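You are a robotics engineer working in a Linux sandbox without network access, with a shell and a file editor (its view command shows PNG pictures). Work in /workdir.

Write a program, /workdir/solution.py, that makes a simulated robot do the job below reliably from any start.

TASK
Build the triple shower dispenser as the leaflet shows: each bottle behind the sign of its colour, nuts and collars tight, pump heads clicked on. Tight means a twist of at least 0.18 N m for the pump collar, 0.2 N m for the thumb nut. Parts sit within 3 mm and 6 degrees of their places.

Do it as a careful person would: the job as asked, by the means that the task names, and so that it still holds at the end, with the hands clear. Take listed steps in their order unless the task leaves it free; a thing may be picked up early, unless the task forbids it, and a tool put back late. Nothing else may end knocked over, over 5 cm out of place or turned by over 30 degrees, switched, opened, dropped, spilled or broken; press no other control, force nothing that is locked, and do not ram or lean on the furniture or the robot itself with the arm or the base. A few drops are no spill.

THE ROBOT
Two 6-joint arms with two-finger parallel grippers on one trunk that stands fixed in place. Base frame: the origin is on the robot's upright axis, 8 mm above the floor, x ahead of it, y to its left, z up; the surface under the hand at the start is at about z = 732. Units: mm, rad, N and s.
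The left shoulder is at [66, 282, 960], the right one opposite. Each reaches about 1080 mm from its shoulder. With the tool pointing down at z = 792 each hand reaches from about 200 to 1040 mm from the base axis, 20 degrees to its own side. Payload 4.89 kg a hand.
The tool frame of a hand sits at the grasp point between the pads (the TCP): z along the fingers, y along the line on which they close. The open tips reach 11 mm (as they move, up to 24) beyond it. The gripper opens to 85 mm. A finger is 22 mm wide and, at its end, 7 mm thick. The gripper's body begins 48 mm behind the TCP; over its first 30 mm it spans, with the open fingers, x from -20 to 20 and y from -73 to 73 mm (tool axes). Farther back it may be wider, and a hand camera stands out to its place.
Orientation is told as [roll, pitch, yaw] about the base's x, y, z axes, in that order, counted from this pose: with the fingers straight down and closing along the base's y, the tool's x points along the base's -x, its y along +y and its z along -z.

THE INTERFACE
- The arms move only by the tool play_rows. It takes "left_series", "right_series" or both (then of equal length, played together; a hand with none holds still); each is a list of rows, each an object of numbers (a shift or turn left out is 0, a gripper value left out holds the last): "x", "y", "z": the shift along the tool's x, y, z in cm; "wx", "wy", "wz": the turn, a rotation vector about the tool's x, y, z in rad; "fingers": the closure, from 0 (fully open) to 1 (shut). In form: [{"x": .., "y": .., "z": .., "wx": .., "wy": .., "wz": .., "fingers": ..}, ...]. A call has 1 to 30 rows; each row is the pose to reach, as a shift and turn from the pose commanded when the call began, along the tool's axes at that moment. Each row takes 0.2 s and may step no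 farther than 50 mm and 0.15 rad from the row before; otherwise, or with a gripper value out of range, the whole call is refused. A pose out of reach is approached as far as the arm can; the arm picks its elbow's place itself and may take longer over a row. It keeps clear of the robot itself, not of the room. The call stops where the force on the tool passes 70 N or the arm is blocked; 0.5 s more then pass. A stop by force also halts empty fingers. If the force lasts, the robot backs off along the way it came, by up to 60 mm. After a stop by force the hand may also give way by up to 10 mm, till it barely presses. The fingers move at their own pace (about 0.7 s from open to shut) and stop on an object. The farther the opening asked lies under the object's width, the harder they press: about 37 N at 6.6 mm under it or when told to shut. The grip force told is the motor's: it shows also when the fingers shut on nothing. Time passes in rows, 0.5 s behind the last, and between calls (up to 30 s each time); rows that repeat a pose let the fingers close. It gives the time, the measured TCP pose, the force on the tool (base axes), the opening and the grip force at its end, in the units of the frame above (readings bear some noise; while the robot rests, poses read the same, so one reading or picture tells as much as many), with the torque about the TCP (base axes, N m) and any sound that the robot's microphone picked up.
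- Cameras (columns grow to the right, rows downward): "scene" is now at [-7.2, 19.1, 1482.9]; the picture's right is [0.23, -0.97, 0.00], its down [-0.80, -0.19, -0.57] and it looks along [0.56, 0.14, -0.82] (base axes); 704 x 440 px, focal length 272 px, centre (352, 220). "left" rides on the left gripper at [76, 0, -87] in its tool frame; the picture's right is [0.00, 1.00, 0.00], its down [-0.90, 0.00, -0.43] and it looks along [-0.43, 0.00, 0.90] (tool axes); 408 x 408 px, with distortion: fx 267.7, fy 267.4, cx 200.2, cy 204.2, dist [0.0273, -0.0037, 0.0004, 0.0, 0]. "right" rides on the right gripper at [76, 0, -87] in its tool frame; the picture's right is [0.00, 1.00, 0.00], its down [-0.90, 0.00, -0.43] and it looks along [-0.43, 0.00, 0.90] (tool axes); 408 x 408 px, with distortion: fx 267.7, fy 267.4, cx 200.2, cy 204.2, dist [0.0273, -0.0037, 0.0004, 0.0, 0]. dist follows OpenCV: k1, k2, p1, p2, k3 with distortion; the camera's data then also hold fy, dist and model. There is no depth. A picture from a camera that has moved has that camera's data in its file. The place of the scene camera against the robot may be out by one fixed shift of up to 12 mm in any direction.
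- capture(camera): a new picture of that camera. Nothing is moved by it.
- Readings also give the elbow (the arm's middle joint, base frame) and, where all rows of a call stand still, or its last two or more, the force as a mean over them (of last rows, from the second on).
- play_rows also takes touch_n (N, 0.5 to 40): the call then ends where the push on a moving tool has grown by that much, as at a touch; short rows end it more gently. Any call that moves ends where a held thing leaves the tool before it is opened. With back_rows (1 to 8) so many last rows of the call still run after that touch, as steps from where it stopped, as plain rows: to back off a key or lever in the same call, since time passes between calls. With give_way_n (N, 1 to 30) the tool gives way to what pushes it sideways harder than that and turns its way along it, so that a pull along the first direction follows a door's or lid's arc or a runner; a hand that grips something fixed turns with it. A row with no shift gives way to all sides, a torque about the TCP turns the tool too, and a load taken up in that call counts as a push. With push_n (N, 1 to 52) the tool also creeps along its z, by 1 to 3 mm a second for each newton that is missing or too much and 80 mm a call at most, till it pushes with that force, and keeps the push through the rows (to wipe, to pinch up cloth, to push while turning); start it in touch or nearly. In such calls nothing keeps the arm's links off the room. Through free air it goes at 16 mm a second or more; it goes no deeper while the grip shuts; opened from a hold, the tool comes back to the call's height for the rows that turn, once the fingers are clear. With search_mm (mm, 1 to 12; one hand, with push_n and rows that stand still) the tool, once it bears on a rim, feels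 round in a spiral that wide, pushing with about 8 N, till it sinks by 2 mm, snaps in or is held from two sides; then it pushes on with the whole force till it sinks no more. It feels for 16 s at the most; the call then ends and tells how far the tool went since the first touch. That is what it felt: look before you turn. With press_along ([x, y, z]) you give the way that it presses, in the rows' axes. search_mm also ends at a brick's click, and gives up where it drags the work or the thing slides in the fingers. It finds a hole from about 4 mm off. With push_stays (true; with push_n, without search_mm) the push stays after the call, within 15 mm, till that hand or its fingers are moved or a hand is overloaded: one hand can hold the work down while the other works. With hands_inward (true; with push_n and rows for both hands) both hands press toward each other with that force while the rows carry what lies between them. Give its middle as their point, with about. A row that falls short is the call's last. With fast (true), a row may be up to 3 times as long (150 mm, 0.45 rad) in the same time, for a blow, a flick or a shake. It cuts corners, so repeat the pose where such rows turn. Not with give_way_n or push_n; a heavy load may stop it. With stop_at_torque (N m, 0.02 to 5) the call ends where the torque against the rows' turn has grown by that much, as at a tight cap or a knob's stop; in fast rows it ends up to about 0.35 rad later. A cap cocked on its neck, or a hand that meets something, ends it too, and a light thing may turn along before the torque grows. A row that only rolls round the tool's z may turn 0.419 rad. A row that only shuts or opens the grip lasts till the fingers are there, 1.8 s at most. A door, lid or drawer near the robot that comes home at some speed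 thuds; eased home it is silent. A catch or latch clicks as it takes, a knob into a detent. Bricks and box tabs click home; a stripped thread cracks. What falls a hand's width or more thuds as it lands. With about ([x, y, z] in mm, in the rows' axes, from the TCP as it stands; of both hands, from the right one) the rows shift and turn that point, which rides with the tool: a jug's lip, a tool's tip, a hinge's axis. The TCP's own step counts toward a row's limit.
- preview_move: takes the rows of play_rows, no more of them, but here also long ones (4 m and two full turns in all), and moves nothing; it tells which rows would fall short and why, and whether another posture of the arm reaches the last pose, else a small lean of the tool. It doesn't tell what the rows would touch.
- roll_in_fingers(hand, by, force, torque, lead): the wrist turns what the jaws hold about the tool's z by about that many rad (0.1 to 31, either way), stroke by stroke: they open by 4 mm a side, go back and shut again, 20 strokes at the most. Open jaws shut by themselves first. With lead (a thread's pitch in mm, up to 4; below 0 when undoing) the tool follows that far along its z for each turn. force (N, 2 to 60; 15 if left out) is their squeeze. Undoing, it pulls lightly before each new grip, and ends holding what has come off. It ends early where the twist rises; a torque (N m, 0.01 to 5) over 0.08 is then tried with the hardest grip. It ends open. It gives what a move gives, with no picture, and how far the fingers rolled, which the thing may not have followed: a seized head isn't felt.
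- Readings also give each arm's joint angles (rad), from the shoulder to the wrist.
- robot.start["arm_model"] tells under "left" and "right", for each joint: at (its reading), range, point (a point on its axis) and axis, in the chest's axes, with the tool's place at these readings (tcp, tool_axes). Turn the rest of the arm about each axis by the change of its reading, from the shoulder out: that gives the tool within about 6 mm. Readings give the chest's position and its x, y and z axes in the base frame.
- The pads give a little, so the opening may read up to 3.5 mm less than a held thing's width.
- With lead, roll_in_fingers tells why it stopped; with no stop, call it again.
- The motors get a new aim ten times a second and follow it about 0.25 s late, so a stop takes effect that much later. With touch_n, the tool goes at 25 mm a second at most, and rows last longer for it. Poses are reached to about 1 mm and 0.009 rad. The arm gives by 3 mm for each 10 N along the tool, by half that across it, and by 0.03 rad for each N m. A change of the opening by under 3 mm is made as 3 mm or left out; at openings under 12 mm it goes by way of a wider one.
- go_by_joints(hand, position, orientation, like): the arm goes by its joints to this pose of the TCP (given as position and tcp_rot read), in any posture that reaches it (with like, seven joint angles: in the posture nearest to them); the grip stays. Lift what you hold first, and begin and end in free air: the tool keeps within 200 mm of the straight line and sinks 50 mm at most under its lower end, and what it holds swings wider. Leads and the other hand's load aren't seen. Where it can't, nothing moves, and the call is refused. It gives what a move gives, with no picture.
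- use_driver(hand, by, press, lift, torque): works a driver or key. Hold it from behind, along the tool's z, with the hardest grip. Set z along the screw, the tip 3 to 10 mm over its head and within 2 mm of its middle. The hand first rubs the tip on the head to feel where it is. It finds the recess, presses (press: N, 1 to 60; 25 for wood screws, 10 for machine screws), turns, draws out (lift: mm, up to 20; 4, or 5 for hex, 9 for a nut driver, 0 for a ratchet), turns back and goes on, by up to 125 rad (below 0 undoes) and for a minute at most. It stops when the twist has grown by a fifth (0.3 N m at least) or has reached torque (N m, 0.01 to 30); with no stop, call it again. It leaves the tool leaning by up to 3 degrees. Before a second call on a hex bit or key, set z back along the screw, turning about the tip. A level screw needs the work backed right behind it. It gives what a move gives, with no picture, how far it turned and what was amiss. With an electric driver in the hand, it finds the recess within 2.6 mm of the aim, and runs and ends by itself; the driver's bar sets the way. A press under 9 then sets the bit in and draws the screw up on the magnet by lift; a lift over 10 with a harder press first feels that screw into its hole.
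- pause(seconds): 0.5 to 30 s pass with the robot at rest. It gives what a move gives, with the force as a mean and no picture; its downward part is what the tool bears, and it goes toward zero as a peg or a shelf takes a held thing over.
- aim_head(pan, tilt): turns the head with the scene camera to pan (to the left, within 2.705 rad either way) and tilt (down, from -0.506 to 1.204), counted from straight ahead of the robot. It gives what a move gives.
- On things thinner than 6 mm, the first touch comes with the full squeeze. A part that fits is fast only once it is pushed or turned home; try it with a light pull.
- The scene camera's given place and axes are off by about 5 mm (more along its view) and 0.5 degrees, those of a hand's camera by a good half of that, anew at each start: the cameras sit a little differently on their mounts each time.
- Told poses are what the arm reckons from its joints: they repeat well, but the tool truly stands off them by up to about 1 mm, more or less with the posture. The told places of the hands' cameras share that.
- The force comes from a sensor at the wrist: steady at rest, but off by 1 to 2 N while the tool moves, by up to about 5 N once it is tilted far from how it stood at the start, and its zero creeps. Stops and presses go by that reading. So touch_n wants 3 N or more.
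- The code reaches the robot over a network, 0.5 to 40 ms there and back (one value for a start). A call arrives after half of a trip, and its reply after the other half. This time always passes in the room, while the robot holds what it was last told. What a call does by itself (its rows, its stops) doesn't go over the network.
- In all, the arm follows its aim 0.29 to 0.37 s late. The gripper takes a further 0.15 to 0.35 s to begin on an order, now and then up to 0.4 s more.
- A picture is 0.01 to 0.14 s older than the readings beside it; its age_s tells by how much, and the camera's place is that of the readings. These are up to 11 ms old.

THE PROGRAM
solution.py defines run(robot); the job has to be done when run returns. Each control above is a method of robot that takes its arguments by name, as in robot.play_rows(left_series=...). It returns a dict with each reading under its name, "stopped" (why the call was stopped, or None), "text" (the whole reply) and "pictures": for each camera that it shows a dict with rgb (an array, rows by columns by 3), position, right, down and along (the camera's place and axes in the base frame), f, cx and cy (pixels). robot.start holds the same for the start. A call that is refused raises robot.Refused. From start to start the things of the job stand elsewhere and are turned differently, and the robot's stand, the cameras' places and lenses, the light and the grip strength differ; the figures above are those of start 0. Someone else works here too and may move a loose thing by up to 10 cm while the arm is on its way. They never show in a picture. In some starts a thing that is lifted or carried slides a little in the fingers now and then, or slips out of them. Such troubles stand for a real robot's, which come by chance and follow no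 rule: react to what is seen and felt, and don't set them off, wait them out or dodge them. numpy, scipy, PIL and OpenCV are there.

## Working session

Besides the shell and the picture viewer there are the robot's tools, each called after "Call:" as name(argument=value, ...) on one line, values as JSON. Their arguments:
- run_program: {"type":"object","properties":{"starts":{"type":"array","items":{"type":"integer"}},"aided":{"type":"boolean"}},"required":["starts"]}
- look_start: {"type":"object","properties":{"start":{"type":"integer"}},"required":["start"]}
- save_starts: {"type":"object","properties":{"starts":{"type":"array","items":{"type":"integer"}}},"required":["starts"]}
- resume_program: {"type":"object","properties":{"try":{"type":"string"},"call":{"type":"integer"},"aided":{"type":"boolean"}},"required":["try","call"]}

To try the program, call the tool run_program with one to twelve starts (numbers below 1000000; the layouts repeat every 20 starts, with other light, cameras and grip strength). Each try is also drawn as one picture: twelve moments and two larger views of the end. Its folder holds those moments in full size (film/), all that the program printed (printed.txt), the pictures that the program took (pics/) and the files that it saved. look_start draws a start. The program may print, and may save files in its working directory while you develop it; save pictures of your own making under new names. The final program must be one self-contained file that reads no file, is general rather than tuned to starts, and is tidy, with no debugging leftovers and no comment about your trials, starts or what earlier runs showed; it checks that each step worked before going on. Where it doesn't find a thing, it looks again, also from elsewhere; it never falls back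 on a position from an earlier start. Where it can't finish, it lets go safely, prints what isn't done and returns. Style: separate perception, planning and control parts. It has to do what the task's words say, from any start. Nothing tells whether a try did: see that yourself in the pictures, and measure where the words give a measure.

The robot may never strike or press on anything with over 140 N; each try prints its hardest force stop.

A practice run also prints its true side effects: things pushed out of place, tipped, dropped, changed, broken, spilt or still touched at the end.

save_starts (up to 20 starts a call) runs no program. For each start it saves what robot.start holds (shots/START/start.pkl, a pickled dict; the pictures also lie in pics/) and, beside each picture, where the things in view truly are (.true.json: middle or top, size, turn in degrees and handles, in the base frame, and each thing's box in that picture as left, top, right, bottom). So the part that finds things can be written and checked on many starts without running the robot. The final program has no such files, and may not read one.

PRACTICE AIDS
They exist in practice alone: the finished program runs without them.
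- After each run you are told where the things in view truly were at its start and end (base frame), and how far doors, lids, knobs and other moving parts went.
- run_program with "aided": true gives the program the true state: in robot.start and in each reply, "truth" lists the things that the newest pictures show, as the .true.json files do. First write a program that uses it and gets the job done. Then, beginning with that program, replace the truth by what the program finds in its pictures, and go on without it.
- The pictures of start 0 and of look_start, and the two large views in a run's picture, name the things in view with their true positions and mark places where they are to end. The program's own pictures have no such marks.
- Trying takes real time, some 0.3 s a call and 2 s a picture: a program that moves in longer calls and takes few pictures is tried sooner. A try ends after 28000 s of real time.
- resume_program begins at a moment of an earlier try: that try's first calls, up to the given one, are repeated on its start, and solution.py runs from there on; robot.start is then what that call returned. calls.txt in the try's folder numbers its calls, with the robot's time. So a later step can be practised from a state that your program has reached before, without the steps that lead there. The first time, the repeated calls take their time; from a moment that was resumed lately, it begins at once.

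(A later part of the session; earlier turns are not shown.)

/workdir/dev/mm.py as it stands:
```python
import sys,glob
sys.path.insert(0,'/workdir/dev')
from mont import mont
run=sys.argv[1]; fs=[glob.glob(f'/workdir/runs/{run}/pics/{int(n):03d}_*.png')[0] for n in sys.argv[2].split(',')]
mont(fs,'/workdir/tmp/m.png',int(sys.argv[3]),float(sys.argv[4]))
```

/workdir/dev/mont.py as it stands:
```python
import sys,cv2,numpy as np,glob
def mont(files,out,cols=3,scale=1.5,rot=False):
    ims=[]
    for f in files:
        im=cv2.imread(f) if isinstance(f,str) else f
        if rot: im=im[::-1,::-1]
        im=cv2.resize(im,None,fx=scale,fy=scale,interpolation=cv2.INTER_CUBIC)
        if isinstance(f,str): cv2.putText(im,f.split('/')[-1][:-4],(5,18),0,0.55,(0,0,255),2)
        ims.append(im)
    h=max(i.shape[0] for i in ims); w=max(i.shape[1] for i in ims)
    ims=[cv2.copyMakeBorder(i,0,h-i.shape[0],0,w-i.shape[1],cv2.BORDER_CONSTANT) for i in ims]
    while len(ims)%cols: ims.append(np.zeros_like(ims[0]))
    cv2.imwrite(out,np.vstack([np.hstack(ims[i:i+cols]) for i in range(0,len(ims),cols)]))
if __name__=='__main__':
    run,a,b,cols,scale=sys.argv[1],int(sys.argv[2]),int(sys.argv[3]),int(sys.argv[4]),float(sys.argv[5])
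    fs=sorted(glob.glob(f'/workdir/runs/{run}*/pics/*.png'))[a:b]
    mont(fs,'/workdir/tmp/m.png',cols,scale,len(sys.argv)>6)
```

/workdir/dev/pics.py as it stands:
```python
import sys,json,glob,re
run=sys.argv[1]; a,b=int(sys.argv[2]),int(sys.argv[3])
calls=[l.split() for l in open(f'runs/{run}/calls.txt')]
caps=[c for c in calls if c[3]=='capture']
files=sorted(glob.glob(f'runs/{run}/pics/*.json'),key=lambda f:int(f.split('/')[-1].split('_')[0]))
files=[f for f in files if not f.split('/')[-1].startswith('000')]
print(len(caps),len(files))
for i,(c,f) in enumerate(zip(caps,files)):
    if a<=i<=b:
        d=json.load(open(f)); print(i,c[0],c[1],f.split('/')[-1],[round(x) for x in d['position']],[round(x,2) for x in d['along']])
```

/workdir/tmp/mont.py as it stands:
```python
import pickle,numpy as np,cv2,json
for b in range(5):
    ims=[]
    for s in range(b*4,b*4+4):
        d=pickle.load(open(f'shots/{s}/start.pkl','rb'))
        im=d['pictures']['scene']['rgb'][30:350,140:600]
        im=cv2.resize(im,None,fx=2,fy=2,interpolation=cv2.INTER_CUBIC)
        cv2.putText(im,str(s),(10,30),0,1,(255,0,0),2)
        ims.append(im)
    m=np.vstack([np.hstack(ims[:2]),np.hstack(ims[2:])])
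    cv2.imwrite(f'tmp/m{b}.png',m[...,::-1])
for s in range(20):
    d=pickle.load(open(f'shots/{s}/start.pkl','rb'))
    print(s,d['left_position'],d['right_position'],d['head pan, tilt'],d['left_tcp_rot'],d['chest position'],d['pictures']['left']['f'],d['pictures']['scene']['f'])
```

View /workdir/tmp/m.png

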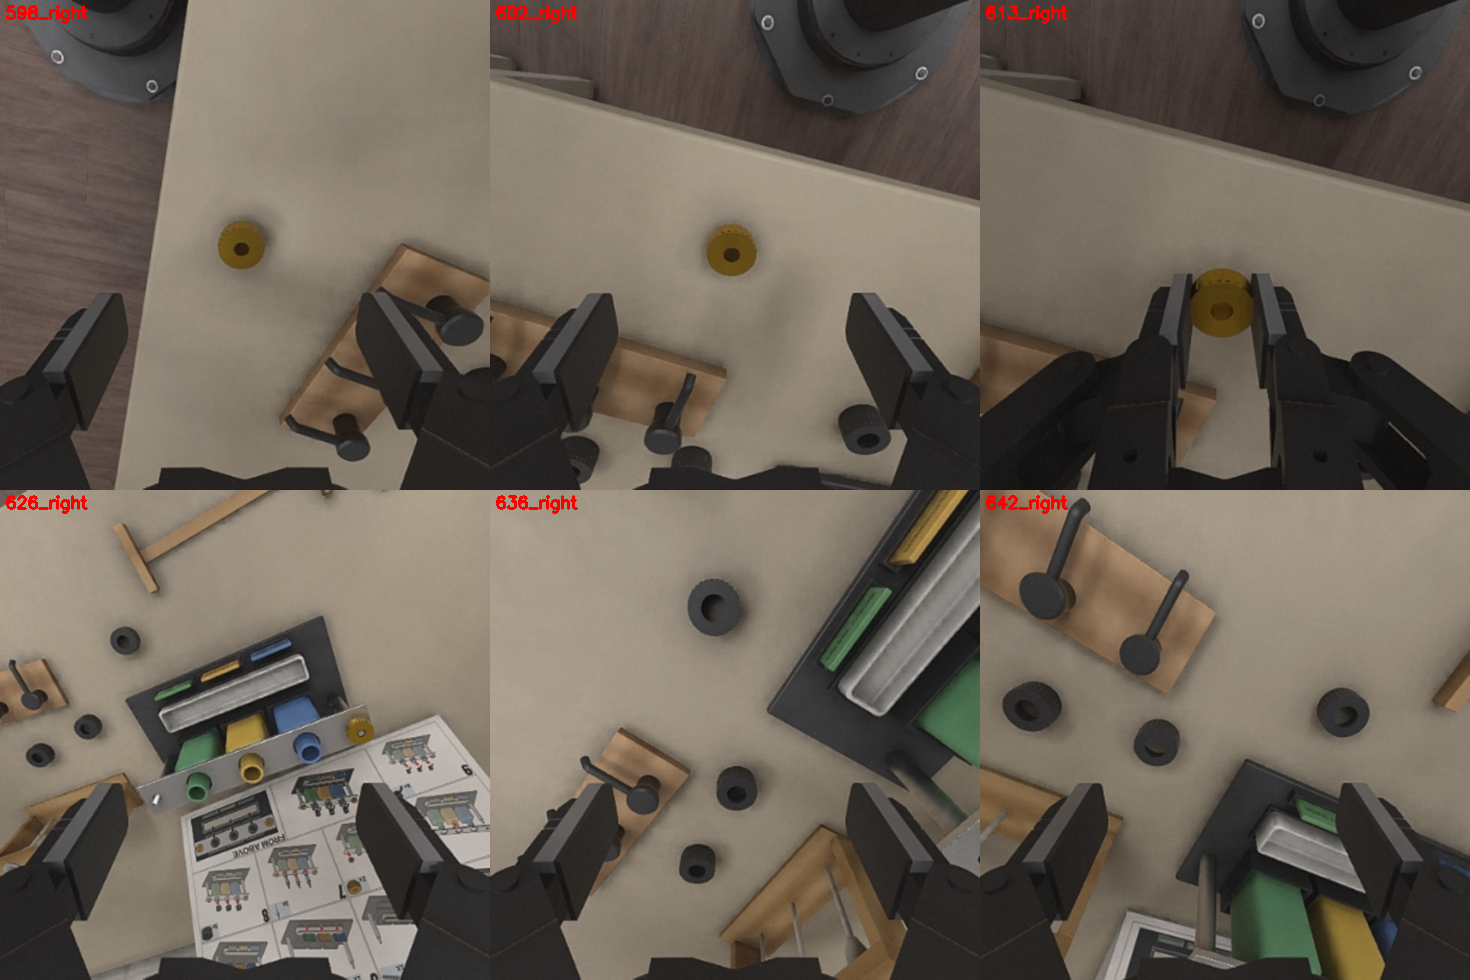

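```bash
cd /workdir && python3 dev/pics.py 064_start403 128 230 | awk '{printf "%s ", $0; if (NR%2==0) print ""}' | sed 's/.json//g'
```

```text
306 306 128 704 1446.5 759_right [588, -199, 1003] [0.43, 0.01, -0.9] 
129 715 1464.2 770_right [590, -199, 1068] [0.43, 0.02, -0.9] 130 718 1470.5 773_right [513, 107, 1085] [0.32, 0.29, -0.9] 
131 732 1493.2 787_right [513, 106, 1021] [0.32, 0.29, -0.9] 132 735 1497.7 790_right [487, 252, 1046] [0.37, -0.42, -0.82] 
133 738 1504.9 794_right [670, -345, 1044] [-0.01, 0.44, -0.9] 134 741 1509.4 797_right [591, -251, 1003] [0.43, 0.02, -0.9] 
135 752 1527.0 808_right [590, -251, 1068] [0.43, 0.02, -0.9] 136 755 1537.0 811_right [526, 47, 1086] [0.33, 0.28, -0.9] 
137 769 1563.3 825_right [526, 47, 1021] [0.33, 0.28, -0.9] 138 772 1567.8 828_right [501, 192, 1047] [0.37, -0.43, -0.83] 
139 775 1572.8 831_right [634, -52, 1045] [0.13, -0.41, -0.9] 140 778 1577.3 834_right [590, -166, 1002] [0.41, 0.13, -0.9] 
141 789 1595.0 846_right [590, -166, 1068] [0.41, 0.13, -0.9] 142 792 1603.1 849_right [527, 3, 1086] [0.38, 0.19, -0.9] 
143 806 1626.1 863_right [527, 3, 1022] [0.38, 0.19, -0.9] 144 809 1630.7 866_right [650, -77, 1047] [-0.25, 0.51, -0.83] 
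145 814 1647.7 871_left [646, -44, 996] [-0.21, -0.37, -0.9] 146 818 1656.4 875_left [520, -110, 899] [0.37, -0.21, -0.9] 
147 829 1670.6 887_left [519, -111, 884] [0.37, -0.21, -0.9] 148 841 1688.0 899_left [576, 243, 1146] [-0.07, -0.43, -0.9] 
149 844 1694.4 902_left [507, -58, 1146] [0.13, 0.41, -0.9] 150 847 1698.5 905_left [402, 124, 1146] [0.42, -0.1, -0.9] 
151 852 1712.2 910_right [549, 44, 996] [0.11, -0.42, -0.9] 152 855 1719.2 913_right [639, -174, 996] [-0.22, 0.38, -0.9] 
153 859 1725.4 917_right [496, -128, 960] [0.36, 0.24, -0.9] 154 862 1758.5 921_right [571, -52, 995] [0.43, -0.06, -0.9] 
155 866 1767.0 925_right [690, -48, 946] [-0.01, -0.08, -1.0] 156 871 1782.0 930_left [672, 188, 1147] [-0.33, -0.28, -0.9] 
157 874 1788.4 933_left [420, 9, 1147] [0.37, 0.23, -0.9] 158 877 1792.5 936_left [463, 216, 1147] [0.25, -0.35, -0.9] 
159 882 1806.8 941_right [597, 7, 995] [0.34, -0.28, -0.9] 160 885 1813.5 944_right [717, -99, 1019] [-0.1, 0.11, -0.99] 
161 888 1818.1 947_right [607, -156, 995] [0.3, 0.31, -0.9] 162 893 1840.1 952_left [379, 585, 1220] [0.2, -0.17, -0.97] 
163 896 1844.3 955_left [679, 585, 1220] [0.2, -0.17, -0.97] 164 899 1848.7 958_left [679, 285, 1219] [0.2, -0.17, -0.97] 
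165 902 1852.3 962_left [379, 285, 1219] [0.2, -0.17, -0.97] 166 907 1860.5 967_right [380, -317, 1219] [0.2, -0.16, -0.97] 
167 910 1864.1 970_right [680, -316, 1219] [0.2, -0.16, -0.97] 168 913 1867.6 973_right [679, -16, 1218] [0.2, -0.16, -0.97] 
169 916 1872.0 976_right [381, -16, 1219] [0.2, -0.16, -0.97] 170 921 1897.0 981_left [660, 47, 996] [0.11, -0.42, -0.9] 
171 925 1905.0 985_left [615, -89, 916] [0.42, 0.11, -0.9] 172 928 1911.7 988_left [614, 232, 1146] [-0.18, -0.4, -0.9] 
173 931 1918.1 991_left [471, -42, 1147] [0.23, 0.37, -0.9] 174 934 1922.2 994_left [415, 161, 1146] [0.38, -0.2, -0.9] 
175 939 1935.9 999_right [668, 48, 995] [0.08, -0.43, -0.9] 176 942 1942.2 1002_right [694, -188, 995] [-0.02, 0.44, -0.9] 
177 945 1946.2 1005_right [571, -83, 996] [0.43, 0.05, -0.9] 178 950 1961.2 1011_left [620, 28, 996] [0.25, -0.35, -0.9] 
179 954 1969.8 1015_left [752, -25, 899] [-0.35, -0.25, -0.9] 180 957 1974.8 1018_left [598, 238, 1146] [-0.13, -0.42, -0.9] 
181 960 1981.1 1021_left [486, -50, 1146] [0.18, 0.39, -0.9] 182 963 1985.3 1024_left [407, 145, 1146] [0.41, -0.16, -0.9] 
183 968 1998.7 1029_right [606, 15, 995] [0.31, -0.31, -0.9] 184 972 2006.7 1033_right [698, -104, 980] [-0.04, 0.15, -0.99] 
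185 975 2010.9 1036_right [600, -148, 995] [0.33, 0.28, -0.9] 186 980 2030.2 1041_left [379, 500, 1220] [0.26, -0.0, -0.97] 
187 983 2033.7 1044_left [680, 500, 1220] [0.26, -0.0, -0.97] 188 986 2037.3 1047_left [680, 200, 1220] [0.26, -0.0, -0.97] 
189 989 2040.8 1050_left [380, 200, 1220] [0.26, -0.0, -0.97] 190 994 2049.8 1055_right [379, -400, 1218] [0.26, 0.0, -0.97] 
191 997 2053.3 1058_right [679, -400, 1218] [0.26, 0.0, -0.97] 192 1000 2056.8 1062_right [679, -100, 1218] [0.26, 0.0, -0.97] 
193 1003 2061.3 1065_right [380, -100, 1219] [0.26, 0.0, -0.97] 194 1008 2088.4 1070_left [614, 23, 996] [0.28, -0.34, -0.9] 
195 1012 2096.8 1074_left [630, -118, 908] [0.34, 0.27, -0.9] 196 1015 2104.7 1077_left [676, 185, 1147] [-0.34, -0.27, -0.9] 
197 1018 2111.0 1080_left [417, 14, 1146] [0.38, 0.21, -0.9] 198 1021 2115.2 1083_left [466, 219, 1146] [0.24, -0.36, -0.9] 
199 1026 2129.6 1088_right [613, 22, 995] [0.28, -0.34, -0.9] 200 1029 2135.4 1091_right [708, -187, 995] [-0.07, 0.43, -0.9] 
201 1032 2138.9 1094_right [593, -139, 995] [0.35, 0.26, -0.9] 202 1037 2159.7 1099_left [380, 415, 1220] [0.2, 0.17, -0.97] 
203 1040 2163.3 1102_left [680, 416, 1219] [0.2, 0.17, -0.97] 204 1043 2166.8 1106_left [679, 115, 1220] [0.2, 0.17, -0.97] 
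205 1046 2170.4 1109_left [380, 115, 1220] [0.2, 0.17, -0.97] 206 1051 2179.8 1114_right [380, -484, 1218] [0.2, 0.17, -0.97] 
207 1054 2184.2 1117_right [679, -485, 1219] [0.2, 0.17, -0.97] 208 1057 2187.8 1120_right [679, -184, 1219] [0.2, 0.17, -0.97] 
209 1060 2192.2 1123_right [380, -184, 1218] [0.2, 0.17, -0.97] 210 1065 2232.8 1128_left [546, 80, 1002] [0.14, 0.41, -0.9] 
211 1068 2237.4 1131_left [499, 181, 986] [0.41, -0.14, -0.9] 212 1085 2261.3 1148_left [587, 241, 1146] [-0.1, -0.42, -0.9] 
213 1088 2267.7 1151_left [497, -55, 1146] [0.15, 0.41, -0.9] 214 1091 2271.8 1154_left [404, 135, 1147] [0.42, -0.13, -0.9] 
215 1094 2279.3 1157_left [656, 243, 996] [-0.3, -0.31, -0.9] 216 1097 2285.8 1161_left [460, 70, 1041] [0.34, 0.27, -0.9] 
217 1100 2290.2 1164_left [493, 246, 996] [0.29, -0.33, -0.9] 218 1103 2304.8 1167_left [379, 584, 1220] [0.2, -0.16, -0.97] 
219 1106 2308.3 1170_left [679, 584, 1220] [0.2, -0.16, -0.97] 220 1109 2311.9 1173_left [679, 284, 1220] [0.2, -0.16, -0.97] 
221 1112 2315.4 1176_left [379, 284, 1220] [0.2, -0.16, -0.97] 222 1117 2323.9 1181_right [379, -316, 1220] [0.2, -0.16, -0.97] 
223 1120 2327.5 1184_right [680, -315, 1219] [0.2, -0.16, -0.97] 224 1123 2331.0 1187_right [679, -16, 1220] [0.2, -0.16, -0.97] 
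225 1126 2334.6 1190_right [380, -16, 1219] [0.2, -0.16, -0.97] 226 1131 2375.6 1195_left [476, 138, 1037] [0.42, 0.09, -0.9] 
227 1134 2380.2 1198_left [564, 227, 989] [0.04, -0.39, -0.92] 228 1151 2402.7 1215_left [628, 225, 1146] [-0.21, -0.38, -0.9] 
229 1154 2409.0 1219_left [457, -34, 1146] [0.26, 0.35, -0.9] 230 1157 2413.3 1222_left [423, 175, 1146] [0.37, -0.24, -0.9] 
```

```bash
cd /workdir && python3 dev/mm.py 064_start403 887,910,921,925,941,944,981,985,1011,1015,1128,1131 4 1.1
```

```text
(no output)
```

View /workdir/tmp/m.png

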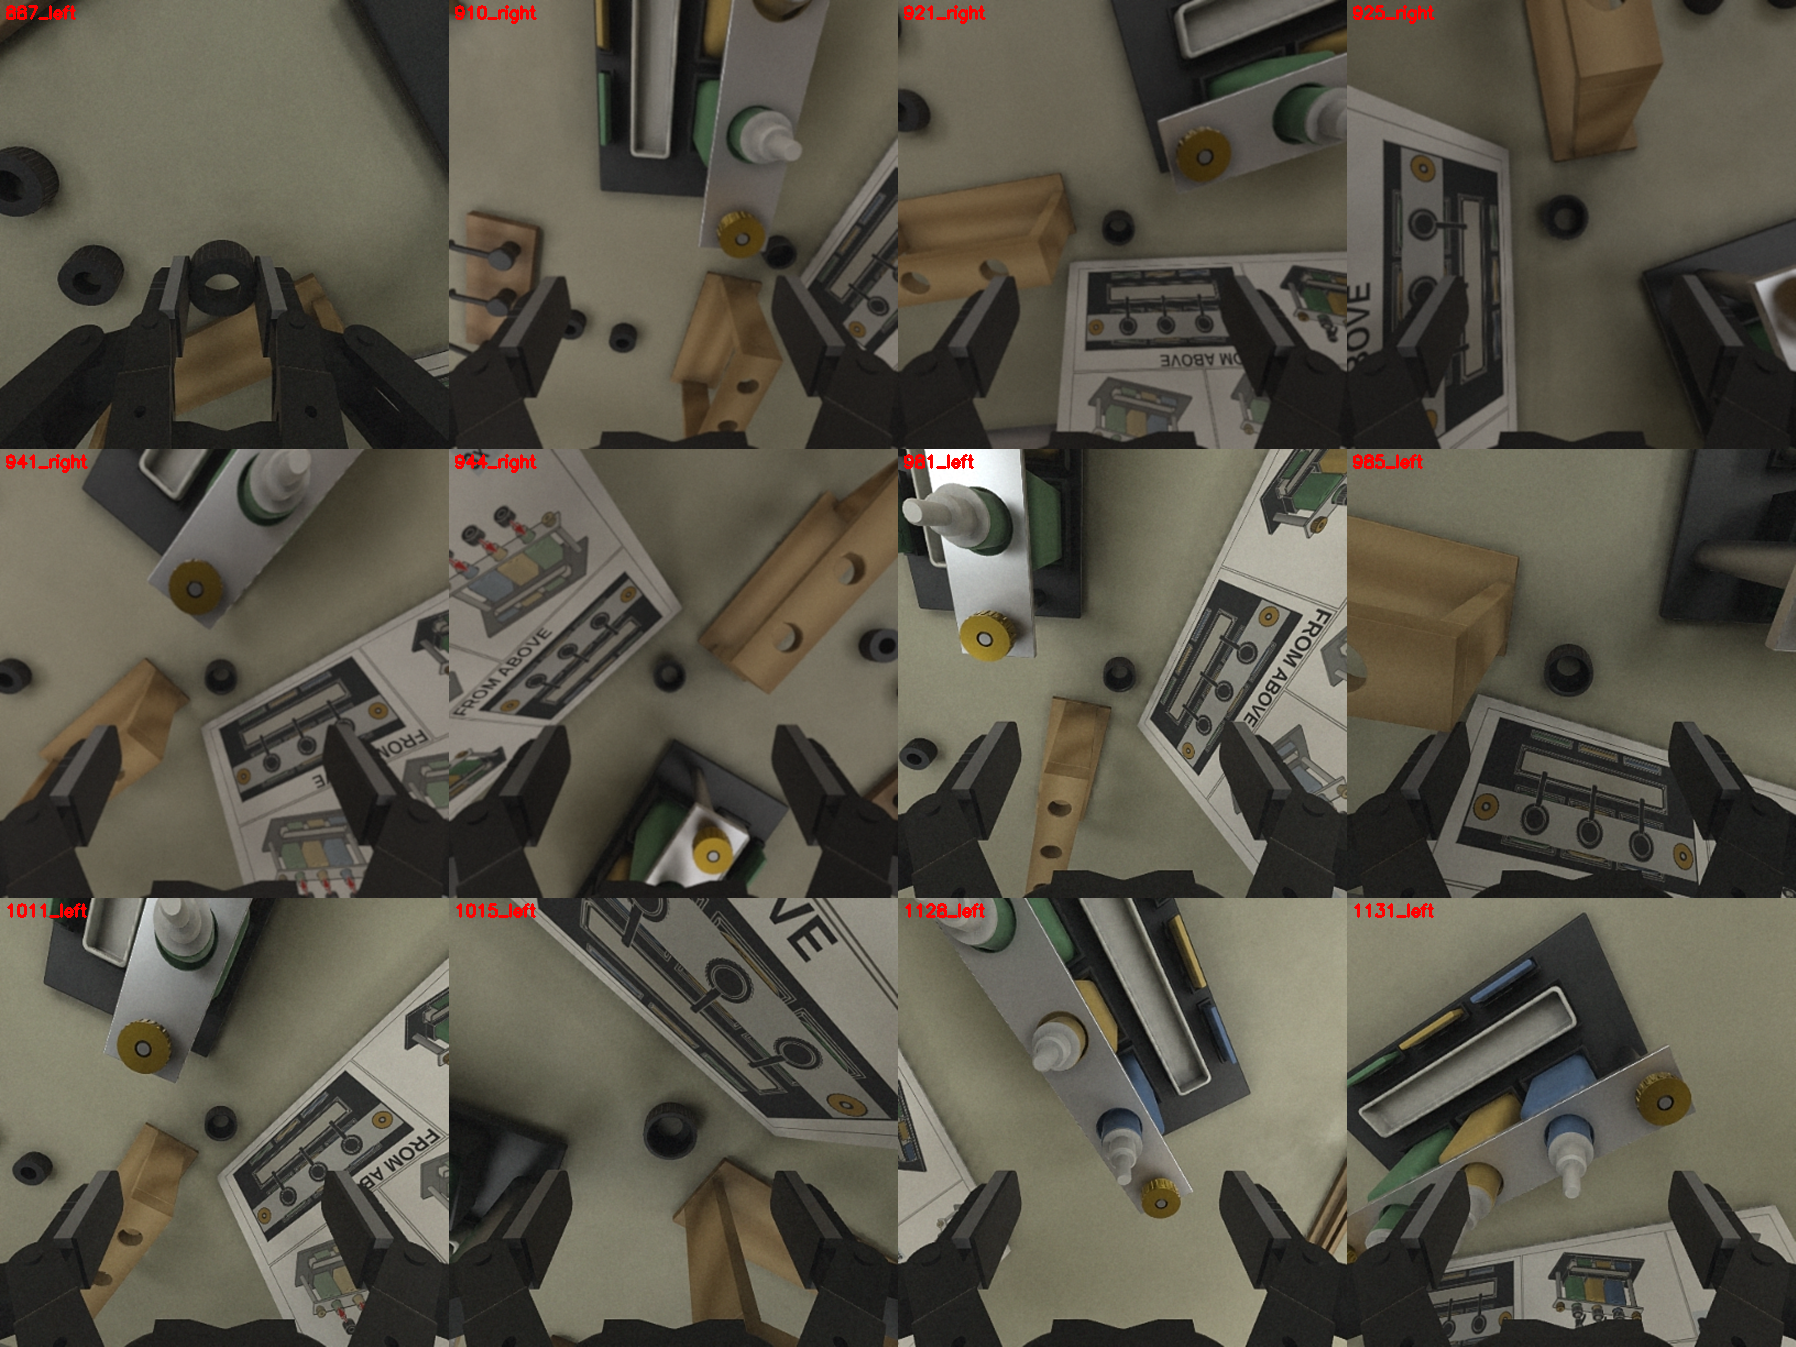

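```bash
cd /workdir && cat src/45_find.py src/40_search.py
```

```text
# =============================================================================
# PERCEPTION: finding the things
# =============================================================================
TABLE_GUESS = 738.0
TABLE_AREA = (200, -650), (1200, 800)
KIT = ([("rack", None, 1), ("holder", None, 1), ("bar", None, 1)] + [("bottle", colour, 1) for colour in COLOUR_ORDER]
       + [("tray", None, 1), ("collar", None, 3), ("nut", None, 2), ("head", None, 3), ("board", None, 1),
          ("insert", None, 3)])


def find_stand(views, pads):
    """Finds the stand and calibrates the cameras on it; None where it is not seen."""
    chart = Chart(views, TABLE_GUESS, (250, -450), (1100, 550), 4.0)
    places = [(score, Thing("stand", frame, scale)) for scale in np.arange(0.92, 1.09, 0.04)
              for score, frame in chart.candidates(Thing("stand", shift(z=TABLE_GUESS), scale), 1)]
    calibrations = [pair.view.calibration for pair in pads]
    rough, results = [dict(vars(calibration)) for calibration in calibrations], []

    def restore(states):
        for calibration, state in zip(calibrations, states):
            vars(calibration).update(state)

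    for (_, guess), angle in itertools.product(ranked(places)[:2], (0, PI)):
        restore(rough)
        stand = guess.at(guess.frame @ turn(2, angle))
        calibrate(stand, views, pads, (8, 6, 4, 3, 2))
        results.append((agreement(stand, views), stand, [dict(vars(calibration)) for calibration in calibrations]))
    _, stand, states = ranked(results + [(0.55, None, rough)])[0]
    restore(states)
    return stand


def find_leaflet(stand, views):
    """The leaflet leans behind the stand, where the pictures show the most print on white."""
    def print_on_white(view):
        light, patch = np.log(cv2.GaussianBlur(view.rgb.mean(2), (0, 0), 0.8) + 10), np.ones((9, 9), np.uint8)
        ink = cv2.morphologyEx(light, cv2.MORPH_BLACKHAT, patch) > 0.1
        paper = cv2.dilate(view.paints["pale"], patch) / 255
        return ((ramp(cv2.blur(ink * paper * view.clear, (21, 21)), 0, 0.1) - 0.5) * view.clear).astype(np.float32)

    def print_cover(places):
        x, y, yaw, scale = places.T[..., None]
        flat = (sheet[:, 0] + 1j * sheet[:, 1]) * scale * np.exp(1j * yaw) + x + 1j * y
        points = np.stack([flat.real, flat.imag, stand.position[2] + sheet[:, 2] * scale], -1)
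        values = np.array([sample(image, view.project(points)[0]) for view, image in zip(views, prints)])
        return (values.sum(0) / ((values != 0).sum(0) + 0.3) * scale ** 2).mean(1)

    def best_near(place, spans, counts):
        places = place + list(itertools.product(*map(np.linspace, np.negative(spans), spans, counts)))
        return places[print_cover(places).argmax()]

    prints = [print_on_white(view) for view in views]
    sheet = np.array([(across, up, up) for across in np.linspace(-1, 1, 16) for up in np.linspace(0, 1, 10)])
    sheet, found = sheet * SHAPES["leaflet"].corners.max(0), []
    for yaw in np.linspace(-0.3, 0.3, 5) - PI / 2:
        rough = best_near(np.r_[stand.position[:2] + (270, 0), yaw, 0.98], (210, 400, 0, 0), (15, 17, 1, 1))
        for scale in (0.9, 0.96, 1.02):
            place = best_near(np.r_[rough[:3], scale], (30, 40, 0.05, 0), (7, 7, 3, 1))
            leaflet = Thing("leaflet", shift(*place[:2], stand.position[2]) @ turn(2, place[2]), scale)
            on_edges = fit(leaflet, views, ON_TABLE, [stand], WIDE)
            place[:3] = *leaflet.position[:2], bearing(leaflet.frame[:3, 0])
            found.append((on_edges + 2 * print_cover(place[None])[0], leaflet))
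    return ranked(found)[0][1]


def ranked(scored):
    return sorted(scored, key=lambda item: -item[0])


def nearest_views(thing, views):
    pivot = thing.pivot
    return sorted(views, key=lambda view: length(view.eye - pivot) - 300 * view.sees(view.project(pivot)[0]))[:4]


def plausibility(thing, others, level):
    """Less than 1 where a thing would be sunk in the table, or would hover or lean with nothing to bear it."""
    def rests_so(frame, down, rise):
        slanted = abs(down[2]) < 0.99 and thing.kind != "sign"
        return -frame[2, :3] @ down > (0.99 if slanted else 0.9995) and abs(height - rise) < 2.5

    height = thing.heights[0] - level
    at_rest = any(rests_so(frame, unit(np.array(down)), rise)
                  for down, rise in RESTS.get(thing.kind, [(-UP, 0)]) for frame in alike(thing.kind, thing.frame))
    return (height > -2.5) * (1.0 if at_rest or any(thing.gap(other) < 4 for other in others) else 0.85)


def settle(thing, views, others, level):
    """Polishes a fit, with a shift, another height or a tilt where that suits better. Gives likeness and thing."""
    def tried(frame, freedom, reaches, doubt):
        trial = thing.at(frame)
        fit(trial, views, freedom, others, reaches)
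        return (likeness(trial, views, others) - doubt) * plausibility(trial, others, level), trial

    best = likeness(thing, views, others) * plausibility(thing, others, level), thing
    if SYMMETRY.get(thing.kind, 2) == 2:
        for direction in unit(np.cross(UP, thing.frame[:3, 0])), thing.frame[:3, 0]:
            best = ranked([best] + [tried(nudged(best[1].frame, direction * way), ON_TABLE, (3, 2, 2), 0.002)
                                    for way in (-9, -6, -3, 3, 6, 9)])[0]
    if thing.kind in ("nut", "collar"):
        flipped = nudged(thing.frame, spin=PI * thing.frame[:3, 0], about=thing.pivot)
        best = ranked([best, tried(flipped, ON_TABLE, MEDIUM, 0.02 * thing.frame[2, 2])])[0]
    if thing.kind in RESTS:
        for freedom, doubt in ((UPRIGHT, 0.004), (ANY_WAY, 0.04)):
            trials = [tried(best[1].frame, freedom, reaches, doubt) for reaches in (FINE, MEDIUM, WIDE)]
            best = ranked([best, *trials])[0]
    if thing.kind == "sign" and best[1].frame[2, 2] < 0.9:
        right_way_up(best[1], views)
    return best


def find_slide(load, view, caution):
    """The frame of a held part where it has turned, sunk, swung or shifted between the pads; else None.

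    Small slides are tried one kind at a time. Where none of them suits, large ones are tried in all combinations.
    """
    def fitted(slide, freedom, reaches):
        twist, sink, swing, aside = np.multiply(slide, (0.07, 2.5, 0.06, 2.0))
        move = sink * down + aside * axes[:, 0]
        trial = load.at(nudged(load.frame @ turn(2, twist), move, swing * axes[:, 1], pinch))
        return fit(trial, [view], freedom, (), reaches, axes), trial.frame

    def tried(slide):
        score, frame = fitted(slide, (0.2, 0.2, 0.2, 0.003, 0.008, 0.02), (3, 2))
        return score - caution * (slide != 0) @ (0.04, 0.05, 0.07, 0.08) - 0.008 * abs(slide).sum(), slide, frame

    axes, pinch = view.tool[:3, :3], apply(view.tool, (tip_depth(view.opening) - 5) * UP)
    down = axes[2, 1] * axes[:, 1] - UP
    best = tried(np.zeros(4))
    for way, steps in 2 * list(zip(np.eye(4), (range(-6, 7), range(-1, 4), range(-4, 5), range(-2, 3)))):
        if best[0] < 1 - 0.12 * caution:
            best = ranked([tried(best[1] * (1 - way) + step * way) for step in steps])[0]
    if best[0] < 0.65:
        slides = itertools.product(range(-4, 5, 2), (-2, 0, 2), range(-10, 11, 2), range(-4, 5, 2))
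        score, frame = ranked([fitted(slide, (1.5, 0.2, 1.5, 0.003, 0.07, 0.05), (5, 3, 2)) for slide in slides])[0]
        if score > max(best[0] + 0.25, 0.75):
            return frame
    return best[2] if best[1].any() else None


def share_carried(load, before, after):
    """The share of the edges, off the hand and its load, that have stayed put in the picture while the hand moved."""
    def slopes(view):
        return np.dstack(np.gradient(cv2.GaussianBlur(view.tones, (0, 0), 1.5), axis=(0, 1)))

    outline = cv2.convexHull(after.project(load.to_base(load.shape.corners))[0].round().astype(np.int32))
    clear = cv2.erode(cv2.fillConvexPoly(after.clear.copy(), outline, 0), np.ones((17, 17), np.uint8))
    first, second = slopes(before)[clear > 0], slopes(after)[clear > 0]
    edges = length(first) > 5
    return (length(second - first) < 0.5 * length(first))[edges].sum() / (edges.sum() + 500)


def right_way_up(sign, views):
    """Turns the model of a fallen sign so that the print lies in its upper half."""
    lighter = 0.0
    for view in views:
        facing = unit(sign.to_local(view.eye))[1]
        bands = [[(x, 2 * np.sign(facing), 14 + way * z) for x in range(-19, 20) for z in (2.5, 3.7, 4.9)]
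                 for way in (1, -1)]
        pixels = view.project(sign.to_base(bands))[0]
        shown = (view.painted(sign.paint, pixels) > 0.3).all(0)
        upper, lower = np.log(sample(view.rgb, pixels).mean(2) + 3)
        lighter += facing ** 2 * shown @ np.clip(upper - lower, -0.3, 0.3)
    if lighter > 0:
        sign.frame = sign.place(z=28) @ turn(1, PI)


def tumbled_rests(kind):
    """Attitudes and heights in which a part may have come to lie on or against other things."""
    turns = np.arange(0, 2 * PI / SYMMETRY[kind], PI / 4)
    downs = [(np.sin(tilt) * np.cos(angle), np.sin(tilt) * np.sin(angle), -np.cos(tilt))
             for tilt in np.arange(1, 8) * PI / 8 for angle in turns]
    return list(itertools.product([-UP, UP] + downs, (0, 10, 20, 33, 100)))


def stands_free(thing, others, overlap=2.5):
    """Whether a thing neither cuts into the others nor is only a picture on the leaflet."""
    def clashes(other):
        if other.kind == "leaflet" and (abs(other.to_local(thing.pivot) - (0, 300, 0)) < (220, 300, 300)).all():
            return True
        nested = {thing.kind, other.kind} in NESTED and (other.kind != "stand" or thing.pivot[2] > other.pivot[2])
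        return not nested and thing.gap(other) <= -overlap

    return not any(map(clashes, others))


def search(wanted, chart, others, count=1, guesses=(), tumbled=False):
    """The likeliest things of the wanted kind on a chart that are none of the others, each with its likeness."""
    def same(thing, other):
        return length(thing.pivot - other.pivot) < 2 and abs(thing.frame[2, 2] - other.frame[2, 2]) < 0.01

    fixture, seats = SEATS.get(wanted.kind, (None, ()))
    frames = list(guesses) + [other.place(*seat) for other in others if other.kind == fixture for seat in seats]
    for index, (down, height) in enumerate(RESTS.get(wanted.kind, [(-UP, 0)])):
        places = chart.candidates(wanted.resting(down, chart.level + height * wanted.scale), count + 12)
        frames += [frame for _, frame in places if stands_free(wanted.at(frame), others)][:count + 2 * (index == 0)]
    if tumbled:
        places = ranked([place for down, height in tumbled_rests(wanted.kind)
                         for place in chart.candidates(wanted.resting(down, chart.level + height * wanted.scale), 5)])
        frames += itertools.islice((frame for _, frame in places if stands_free(wanted.at(frame), others, 6.0)), 40)
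    rough = []
    for thing in map(wanted.at, frames):
        views = nearest_views(thing, chart.views)
        fit(thing, views, ANY_WAY if tumbled else ON_TABLE, others, WIDE[2:] if tumbled else (6, 4, 3, 2))
        if stands_free(thing, others, 4.0) and not any(same(thing, other) for _, other, _ in rough):
            rough.append((likeness(thing, views, others) + 0.02 * thing.frame[2, 2], thing, views))
    found = []
    settled = [settle(thing, views, others, chart.level) for _, thing, views in ranked(rough)[:2 * count + 1]]
    for score, thing in ranked([(score + 0.02 * (thing.frame[2, 2] - 1), thing) for score, thing in settled]):
        if len(found) < count and stands_free(thing, others + [other for _, other in found]):
            found.append((score, thing))
    return found


def find_kind(kind, colour, count, chart, others):
    """The things of one kind on a chart. They have the size of the others, but for the peg board."""
    found = [result for scale in ((0.88, 0.94, 1.0) if kind == "board" else (others[0].scale,))
             for result in search(Thing(kind, np.eye(4), scale, colour), chart, others, count)]
    return [thing for score, thing in ranked(found)[:count] if score > 0.3]


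def find_kit(stand, leaflet, views):
    """All that the views show on the table."""
    things = [stand, leaflet]
    chart = Chart(views, stand.position[2], *TABLE_AREA, 3.0)
    for kind, colour, count in KIT:
        things += find_kind(kind, colour, count, chart, things)
    bars = [thing for thing in things if thing.kind == "bar" and thing.position[2] > chart.level + 8]
    return things + [Thing("trestle", bar.place(z=-15.6), stand.scale) for bar in bars]


# =============================================================================
# PERCEPTION: searching the table, and calibrating the cameras
# =============================================================================
DIRECTIONS = 8


def likeness(thing, views, others=()):
    """How well a thing's outline and paint agree with the views, from 0 to 1."""
    found, total = 0.0, 1e-6
    for view in views:
        outline = Outline(thing, view, others)
        if outline.rim.any():
            inside = [(outline.pixels - way * outline.normals)[outline.rim] for way in (2, 4)]
            found += outline.sizes[outline.rim] @ view.painted(thing.paint, inside).max(0)
            total += outline.sizes[outline.rim].sum()
    return agreement(thing, views, others) * ramp(found / total, 0.0, 0.5)


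class Chart:
    """Maps of a part of the table at several heights: edges by direction, and paints, merged from several views."""

    def __init__(self, views, level, low, high, cell):
        self.views, self.level, self.low, self.cell = views, level, np.array(low, float), cell
        self.size = np.ceil((np.array(high) - low) / cell).astype(int)
        self.margin = round(120 / cell)
        self.features = [self._features(view) for view in views]
        self.layers = {}

    def _features(self, view):
        """The weighted maps of what one view shows of the table, and the cell at their corner."""
        xs, ys = (self.low[i] + self.cell * np.arange(-self.margin, self.size[i] + self.margin) for i in (0, 1))
        points = np.stack(np.broadcast_arrays(xs, ys[:, None], self.level), -1)
        pixels, depth = view.project(points)
        shown = cv2.erode((view.sees(pixels) & (depth > 30)).astype(np.uint8), None)
        left, top, width, height = cv2.boundingRect(shown)
        window = np.s_[top:top + height + 1, left:left + width + 1]
        points, pixels, shown = points[window], pixels[window], shown[window]
        rgb = sample(cv2.GaussianBlur(view.rgb, (0, 0), 0.7), pixels)
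        tone = np.log(rgb + 0.25 * view.white.astype(np.float32))
        tone = 2 * tone - tone.mean(2, keepdims=True)
        dx, dy = cv2.Sobel(tone, -1, 1, 0, scale=0.25), cv2.Sobel(tone, -1, 0, 1, scale=0.25)
        xx, xy, yy = ((a * b).mean(2) for a, b in ((dx, dx), (dx, dy), (dy, dy)))
        angles = np.arange(DIRECTIONS, dtype=np.float32) * 2 * PI / DIRECTIONS
        edges = ((xx - yy)[..., None] * np.cos(angles) + 2 * xy[..., None] * np.sin(angles))
        edges = np.maximum(edges / (xx + yy + 0.06 ** 2)[..., None], 0) ** 2
        edges = 0.5 * edges + 0.5 * cv2.dilate(edges, None)
        weight = shown * ((view.eye[2] - self.level) / length(points - view.eye) ** 2 * 400) ** 3
        maps = np.dstack([edges, *(view.painted(paint, pixels) for paint in PAINTS), np.ones_like(xx)])
        return maps * weight[..., None].astype(np.float32), np.array([left, top]) - self.margin

    def layer(self, height):
        height = 6 * round(height / 6)
        if height not in self.layers:
            total = 0
            for view, (features, corner) in zip(self.views, self.features):
                zoom = (view.eye[2] - self.level) / (view.eye[2] - self.level - height)
                offset = (view.eye[:2] - self.low) / self.cell * (1 - zoom) - corner
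                total += cv2.warpAffine(features, np.column_stack([np.eye(2) * zoom, offset]),
                                        self.size.tolist(), flags=cv2.INTER_LINEAR | cv2.WARP_INVERSE_MAP)
            total *= 255 / (total[..., -1:] + 0.002)
            maps = np.moveaxis(total[..., :-1], -1, 0).astype(np.uint8)
            maps[:, [0, -1]] = maps[:, :, [0, -1]] = 0
            self.layers[height] = maps
        return self.layers[height]

    def probes(self, thing, count=60):
        """Points on the thing's outline as seen from above, with their normals and a point just inside each."""
        shape, axes = thing.shape, thing.frame[:3, :3]
        up_a, up_b = shape.normal_a @ axes[2] > 0.05, shape.normal_b @ axes[2] > 0.05
        index = np.flatnonzero(((up_a != up_b) | (shape.sharp & up_a)) & (abs(shape.tangents @ axes[2]) < 0.95))
        index = index[~shape.hides(thing.to_local(thing.pivot + 3000 * UP), shape.points[index])]
        edges = np.cumsum(shape.sizes[index])
        index = index[np.searchsorted(edges, (np.arange(count) * 0.618 % 1) * edges[-1])]
        inside = shape.points[index] - 1.8 * (shape.normal_a + shape.normal_b)[index]
        normals = bearing(shape.tangents[index] @ axes.T) + PI / 2
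        return thing.to_base(shape.points[index]), normals, thing.to_base(inside), shape.owner[index] >= 0

    def candidates(self, thing, count):
        """The likeliest places of a thing that keeps its height and tilt, but may be anywhere and turned any way."""
        points, normals, insides, solid = self.probes(thing)
        middle = thing.pivot
        extent = length((points - middle)[:, :2]).max()
        paint = DIRECTIONS + PAINTS.index(thing.paint)
        first = np.argmax(solid)
        painted = self.layer(insides[first, 2] - self.level)[paint] > 50
        found = []
        for yaw in np.linspace(0, 2 * PI, int(np.ceil(2 * PI * extent / (1.6 * self.cell))), endpoint=False):
            spin = turn(2, yaw)[:2, :2] / self.cell
            direction = np.round((normals + yaw) / PI * DIRECTIONS).astype(int) % DIRECTIONS

            def lookup(point, channel):
                column, row = np.clip(cells + np.round(spin @ (point - middle)[:2]).astype(int), 0, self.size - 1).T
                return self.layer(point[2] - self.level)[channel, row, column] / 255

            cells = np.argwhere(painted & (self.layer(points[first, 2] - self.level)[direction[first]] > 25))[:, ::-1]
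            cells = cells - np.round(spin @ (points[first] - middle)[:2]).astype(int)
            edge_sum, paint_sum = np.zeros((2, len(cells)))
            for i in range(len(points)):
                edge_sum += lookup(points[i], direction[i])
                paint_sum += lookup(insides[i], paint) if solid[i] else 0
                if i in (7, 19, len(points) - 1):
                    best = np.argsort(-edge_sum * (paint_sum + 1))[:{7: 1500, 19: 200}.get(i, 8 * count)]
                    cells, edge_sum, paint_sum = cells[best], edge_sum[best], paint_sum[best]
            scores = edge_sum / len(points) * np.sqrt(paint_sum / solid.sum())
            found.append(np.column_stack([scores, self.low + cells * self.cell, np.full(len(cells), yaw)]))
        found, places = np.vstack(found), []
        while len(found) and len(places) < count:
            score, x, y, yaw = found[found[:, 0].argmax()]
            places.append((score, nudged(thing.frame, (x - middle[0], y - middle[1], 0), yaw * UP, middle)))
            found = found[(length(found[:, 1:3] - (x, y)) > 12)]
        return places


class Pads:
    """The edges of a hand's open finger pads, in a blend of several of its pictures that washes out the scene."""
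    SHAPE = Shape([block(11, 3.5, -25, 11, y=y) for y in (-46.05, 46.05)], step=1.0)

    def __init__(self, views):
        first, blend = views[0], np.percentile([view.rgb for view in views], 70, axis=0)
        self.view = View(dict(first.picture, rgb=blend), first.told_tool, first.opening, first.calibration)

    def outline(self):
        outline = Outline(Thing("pads", self.view.tool, 1.0, shape=self.SHAPE), self.view, masked=False)
        x, y, z = self.SHAPE.points[outline.index].T
        outline.sizes = outline.sizes * (outline.rim & (abs(y) < 43) & (z > -22) & ((abs(x) < 8) | (z < 8)))
        return outline

    def rough_mount(self):
        """Tries all shifts of the camera for the one that has the pads' outline dark inside and light outside."""
        def contrast(shifts):
            pixels = view.project(points - (shifts @ view.camera[:3, :3].T)[:, None])[0]
            return np.minimum(sample(light, pixels + 2 * normals) - sample(light, pixels - 2 * normals), 0.8).sum(1)

        view = self.view
        view.calibration.mount = np.eye(4)
        outline, light = self.outline(), np.log(view.rgb.mean(2) + 5)
        points, normals = outline.points[outline.sizes > 0], outline.normals[outline.sizes > 0]
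        shifts = np.array(list(itertools.product(np.arange(-10, 10.1, 0.8), repeat=3)))
        view.calibration.mount = pose(shifts[np.hstack([contrast(some) for some in np.split(shifts, 26)]).argmax()])


def calibrate(stand, views, pads, reaches):
    """Adjusts the stand's place and size, the cameras' mounts and the offset between the arms together."""
    freedom = np.r_[5, 5, 10, 0.1, 0.05, 1, 1, 1, np.tile([3, 3, 3, 0.007, 0.007, 0.007], 2)]
    hands = {pair.view.calibration: (sign, slice(first, first + 6))
             for pair, sign, first in zip(pads, (1, -1), (8, 14))}
    for reach in reaches:
        normal, pull = np.eye(20), np.zeros(20)
        pull[5:8] = -pads[0].view.calibration.offset[:3, 3]
        for index, outline in enumerate([Outline(stand, view) for view in views] + [pair.outline() for pair in pads]):
            on_stand, view = index < len(views), outline.view
            offsets, weights = outline.evidence(reach if on_stand else min(reach, 3))
            gradients, axes, (sign, columns) = outline.gradients(), view.camera[:3, :3], hands[view.calibration]
            rows = np.zeros((len(offsets), 20))
            rows[:, columns] = -np.hstack([gradients @ axes, np.cross(outline.points - view.eye, gradients) @ axes])
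            if on_stand:
                levers = outline.points - stand.position
                rows[:, :8] = np.column_stack([gradients, np.cross(levers, gradients)[:, 2],
                                               (levers * gradients).sum(1), -sign * gradients])
            rows, weights = rows * freedom, weights * (1 if on_stand else 10)
            normal += rows.T @ (rows * weights[:, None])
            pull += rows.T @ (weights * offsets)
        step = np.linalg.solve(normal, pull) * freedom
        stand.frame = nudged(stand.frame, step[:3], step[3] * UP)
        stand.scale *= 1 + step[4]
        for calibration, (sign, columns) in hands.items():
            calibration.offset = nudged(calibration.offset, sign * step[5:8])
            calibration.mount = calibration.mount @ nudged(np.eye(4), *np.split(step[columns], 2))
```

```bash
cd /workdir && cat dev/sets.py dev/base.py dev/lib.py dev/show.py | cut -c1-220; cat runs/064_start403/pics/921_right.json | tr -d ' \n'; echo; grep -n -A12 "^RESTS" src/20_models.py; grep -n '"collar"\|"nut"' src/20_models.py
```

```text
import sys; args=sys.argv[1:]; sys.argv=['x']
exec(open('/workdir/dev/show.py').read())
C=pickle.load(open('/workdir/tmp/cal.pkl','rb'))
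def explore_set(name):
    "-> stand, survey views, close views, truth"
    if name.isdigit():
        mounts,f,sc=C[int(name)]; V,T=dataset(int(name),mounts)
        return Thing('stand',f,sc),[v for v in V if v.name=='survey'],[v for v in V if v.name!='survey'],T
    L=Log(name); n=min(i for i in range(len(L)) if L.L[i][1]); V=[L[i][0] for i in range(n)]; T=[]
    for v in V:
        for t in v.truth:
            if not any(u['name']==t['name'] and length(np.subtract(u['centre'],t['centre']))<8 for u in T): T.append(t)
    return [t for t in L[n][1] if t.kind=='stand'][0],V[n-18:n-10],V[n-10:],T
import sys; args=sys.argv[1:]; sys.argv=['x']; __name__='x'
exec(open('/workdir/dev/tplan.py').read()); exec(open('/workdir/dev/show.py').read().split('\n',1)[1])
def state(run,i,step=None):
    L=Log(run); v,T=L[i]; n=int(run.split('start')[1])%20; _,arms=load(n); sc=Scene(T); st=leaflet_steps()
    if step:
        si=[str(s) for s in st].index(step)
        for s in st[:si]: sc.fitted[s]=min(sc.all(s.kind),key=lambda t:length(t.position-s.goals(sc)[0][:3,3]))
        st=st[si]
    return L,v,T,sc,arms,st
import os; os.environ['OPENBLAS_NUM_THREADS']='1'
import pickle,sys,glob,time,json,copy
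sys.path.insert(0,'/workdir/dev'); from mont import mont
for f in sorted(glob.glob('/workdir/src/*.py')): exec(compile(open(f).read(),f,'exec'))
np.set_printoptions(suppress=True,precision=2,linewidth=160)
def dataset(n,mounts):
    L=pickle.load(open(glob.glob(f'/workdir/runs/00[89]_start{n}/log.pkl')[0],'rb')); V=[]; T=[]
    for e in L:
        v=View(e['pic'],e['tool'],e['opening'],mounts.setdefault(e['side'],Calibration())); v.side=e['side']; v.name=e['name']; V.append(v)
        for t in e['truth']:
            if not any(u['name']==t['name'] and length(np.subtract(u['centre'],t['centre']))<8 for u in T): T.append(t)
    return V,T
def draw(view,things,k=2,others=(),crop=None,gam=0.7,masked=True):
    im=cv2.resize((255*(view.rgb/255)**gam).astype(np.uint8)[...,::-1],None,fx=k,fy=k,interpolation=cv2.INTER_CUBIC)
    for c in cv2.findContours(view.clear,cv2.RETR_LIST,cv2.CHAIN_APPROX_NONE)[0]: cv2.polylines(im,[c*k+k//2],True,(255,128,0))
    px=[]
    for t in things:
        o=Outline(t,view,others,masked); px.append(o.pixels)
        for p,r in zip(o.pixels,o.rim):
            q=np.round((p+.5)*k-.5).astype(int); cv2.circle(im,tuple(q.tolist()),0,(0,0,255) if r else (0,255,0),-1)
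    if crop:
        c=((px[0].min(0)+px[0].max(0))/2 if len(px[0]) else np.array([204,204])); c=np.clip(c,crop,408-crop).astype(int)
        im=im[(c[1]-crop)*k:(c[1]+crop)*k,(c[0]-crop)*k:(c[0]+crop)*k]
    return im[::-1,::-1].copy()
def ortho(views,z,things=(),cell=2.0,low=(200,-550),high=(1150,750),label=''):
    xs=np.arange(high[0],low[0],-cell); ys=np.arange(high[1],low[1],-cell)
    P=np.stack(np.broadcast_arrays(xs[:,None],ys,z),-1); im=np.zeros(P.shape,np.float32); best=np.full(P.shape[:2],1e9)
    for v in views:
        px,d=v.project(P); c=length(P-v.eye)+1e9*~(v.sees(px)&(d>30)); m=c<best; im[m]=(sample(v.rgb,px)/v.white*190)[m]; best[m]=c[m]
    im=np.clip(im,0,255).astype(np.uint8)[...,::-1].copy()
    for t in things:
        v=min(views,key=lambda v:length(t.pivot-v.eye)+1e9*(not v.sees(v.project(t.pivot)[0])))
        o=Outline(t,v)
        if len(o.pixels):
            for p in v.on_level(o.pixels[o.rim],z): cv2.circle(im,(int((high[1]-p[1])/cell),int((high[0]-p[0])/cell)),0,(0,0,255),-1)
    cv2.putText(im,label,(5,22),0,0.8,(255,0,0),2)
    return im
def _rays(self, pixels):
    seen = flat = (np.asarray(pixels, float) - self.centre) / self.focal
    for _ in range(4): flat = flat + seen - self._distort(flat)
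    return np.concatenate([flat, np.ones_like(flat[..., :1])], -1) @ self.camera[:3, :3].T
View.rays=_rays
View.on_level=lambda s,p,z: s.eye+s.rays(p)*(z-s.eye[2])/np.minimum(s.rays(p)[...,2:],-1e-3)
exec(open('/workdir/dev/lib.py').read())
class Log:
    def __init__(s,run):
        s.L,cal=pickle.load(open(sorted(glob.glob(f'/workdir/runs/{run}*/log.pkl'))[0],'rb')); s.cal={k:Calibration() for k in SIDES}
        for k in cal or (): vars(s.cal[k]).update(cal[k])
    def __len__(s): return len(s.L)
    def __getitem__(s,i):
        d,things=s.L[i]; v=View.__new__(View); v.__dict__.update(d); v.picture=dict(rgb=cv2.imdecode(d['rgb'],1)); v.side=d['calibration']; v.calibration=s.cal[v.side]; v.mask_gripper()
        return v,[Thing(*t) for t in things]
def show(L,idx,cols,k=1,crop=None):
    ims=[]
    for i in idx:
        v,T=L[i]; im=draw(v,T[:1] if crop else T,k,T,crop); cv2.putText(im,f'{i} {v.tag}',(5,18),0,0.6,(0,0,255),2); ims.append(im)
    mont(ims,'/workdir/tmp/m.png',cols,min(1,2000/cols/ims[0].shape[1]))
if sys.argv[0].endswith('show.py'):
    L=Log(sys.argv[1]); show(L,[i for i in eval(sys.argv[2]) if i<len(L)],int(sys.argv[3]),*map(int,sys.argv[4:]))
{"position":[570.6,-52.5,995.4],"right":[0.1374,0.9905,0.0002],"down":[0.8917,-0.1238,0.4353],"along":[0.4313,-0.0596,-0.9003],"f":267.7,"cx":200.2,"cy":204.2,"fy":267.4,"dist":[0.0273,-0.0037,0.0004,0.0,0],"model":"radial","age_s":0.025}
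83:RESTS = {
84-    "tray": [(-UP, 0), ((0, 1, -0.045), 0), (UP, 0)],
85-    "sign": [(-UP, 5.5), ((0, 1, 0), 0), (-UP, 0)],
86-    "bottle": [(-UP, 0), ((1, 0, 0), 0)],
87-    "bar": [(-UP, 15.6), (-UP, 0)],
88-    "nut": [(-UP, 0), (UP, 0), ((1, 0, 0), 0)],
89-    "collar": [(-UP, 0), (UP, 0), ((1, 0, 0), 0)],
90-    "insert": [((1, 0, -0.097), 0)],
91-    "head": [(-UP, 10.4), ((0, -0.38, -1), 10), ((0, -0.38, -1), 0), (UP, 0),
92-             ((1, -0.165, -0.17), 0), ((-1, -0.165, -0.17), 0)],
93-}
94-
95-
53:    "nut": Shape([lathe((13, 5), (13, 16)), lathe((8, 0), (8, 6))], [(ring(4.15, 16), 1), (ring(4.15, 0), -1)], 1.0),
54:    "collar": Shape([lathe((15.9, 0), (15.9, 17))], [(ring(7.85, 17), 1), (ring(13, 0), -1)], 1.0),
68:PAINT_OF = {"stand": "dark", "collar": "dark", "head": "dark", "pads": "dark", "nut": "yellow",
74:            "nut": ANY_TURN, "insert": ANY_TURN, "collar": ANY_TURN}
79:NESTED = ({"insert", "rack"}, {"insert", "bottle"}, {"insert", "bar"}, {"insert", "collar"}, {"insert", "head"},
80:          {"bar", "stand"}, {"bar", "bottle"}, {"bar", "trestle"}, {"head", "board"}, {"nut", "stand"},
81:          {"collar", "bottle"})
88:    "nut": [(-UP, 0), (UP, 0), ((1, 0, 0), 0)],
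89:    "collar": [(-UP, 0), (UP, 0), ((1, 0, 0), 0)],
```

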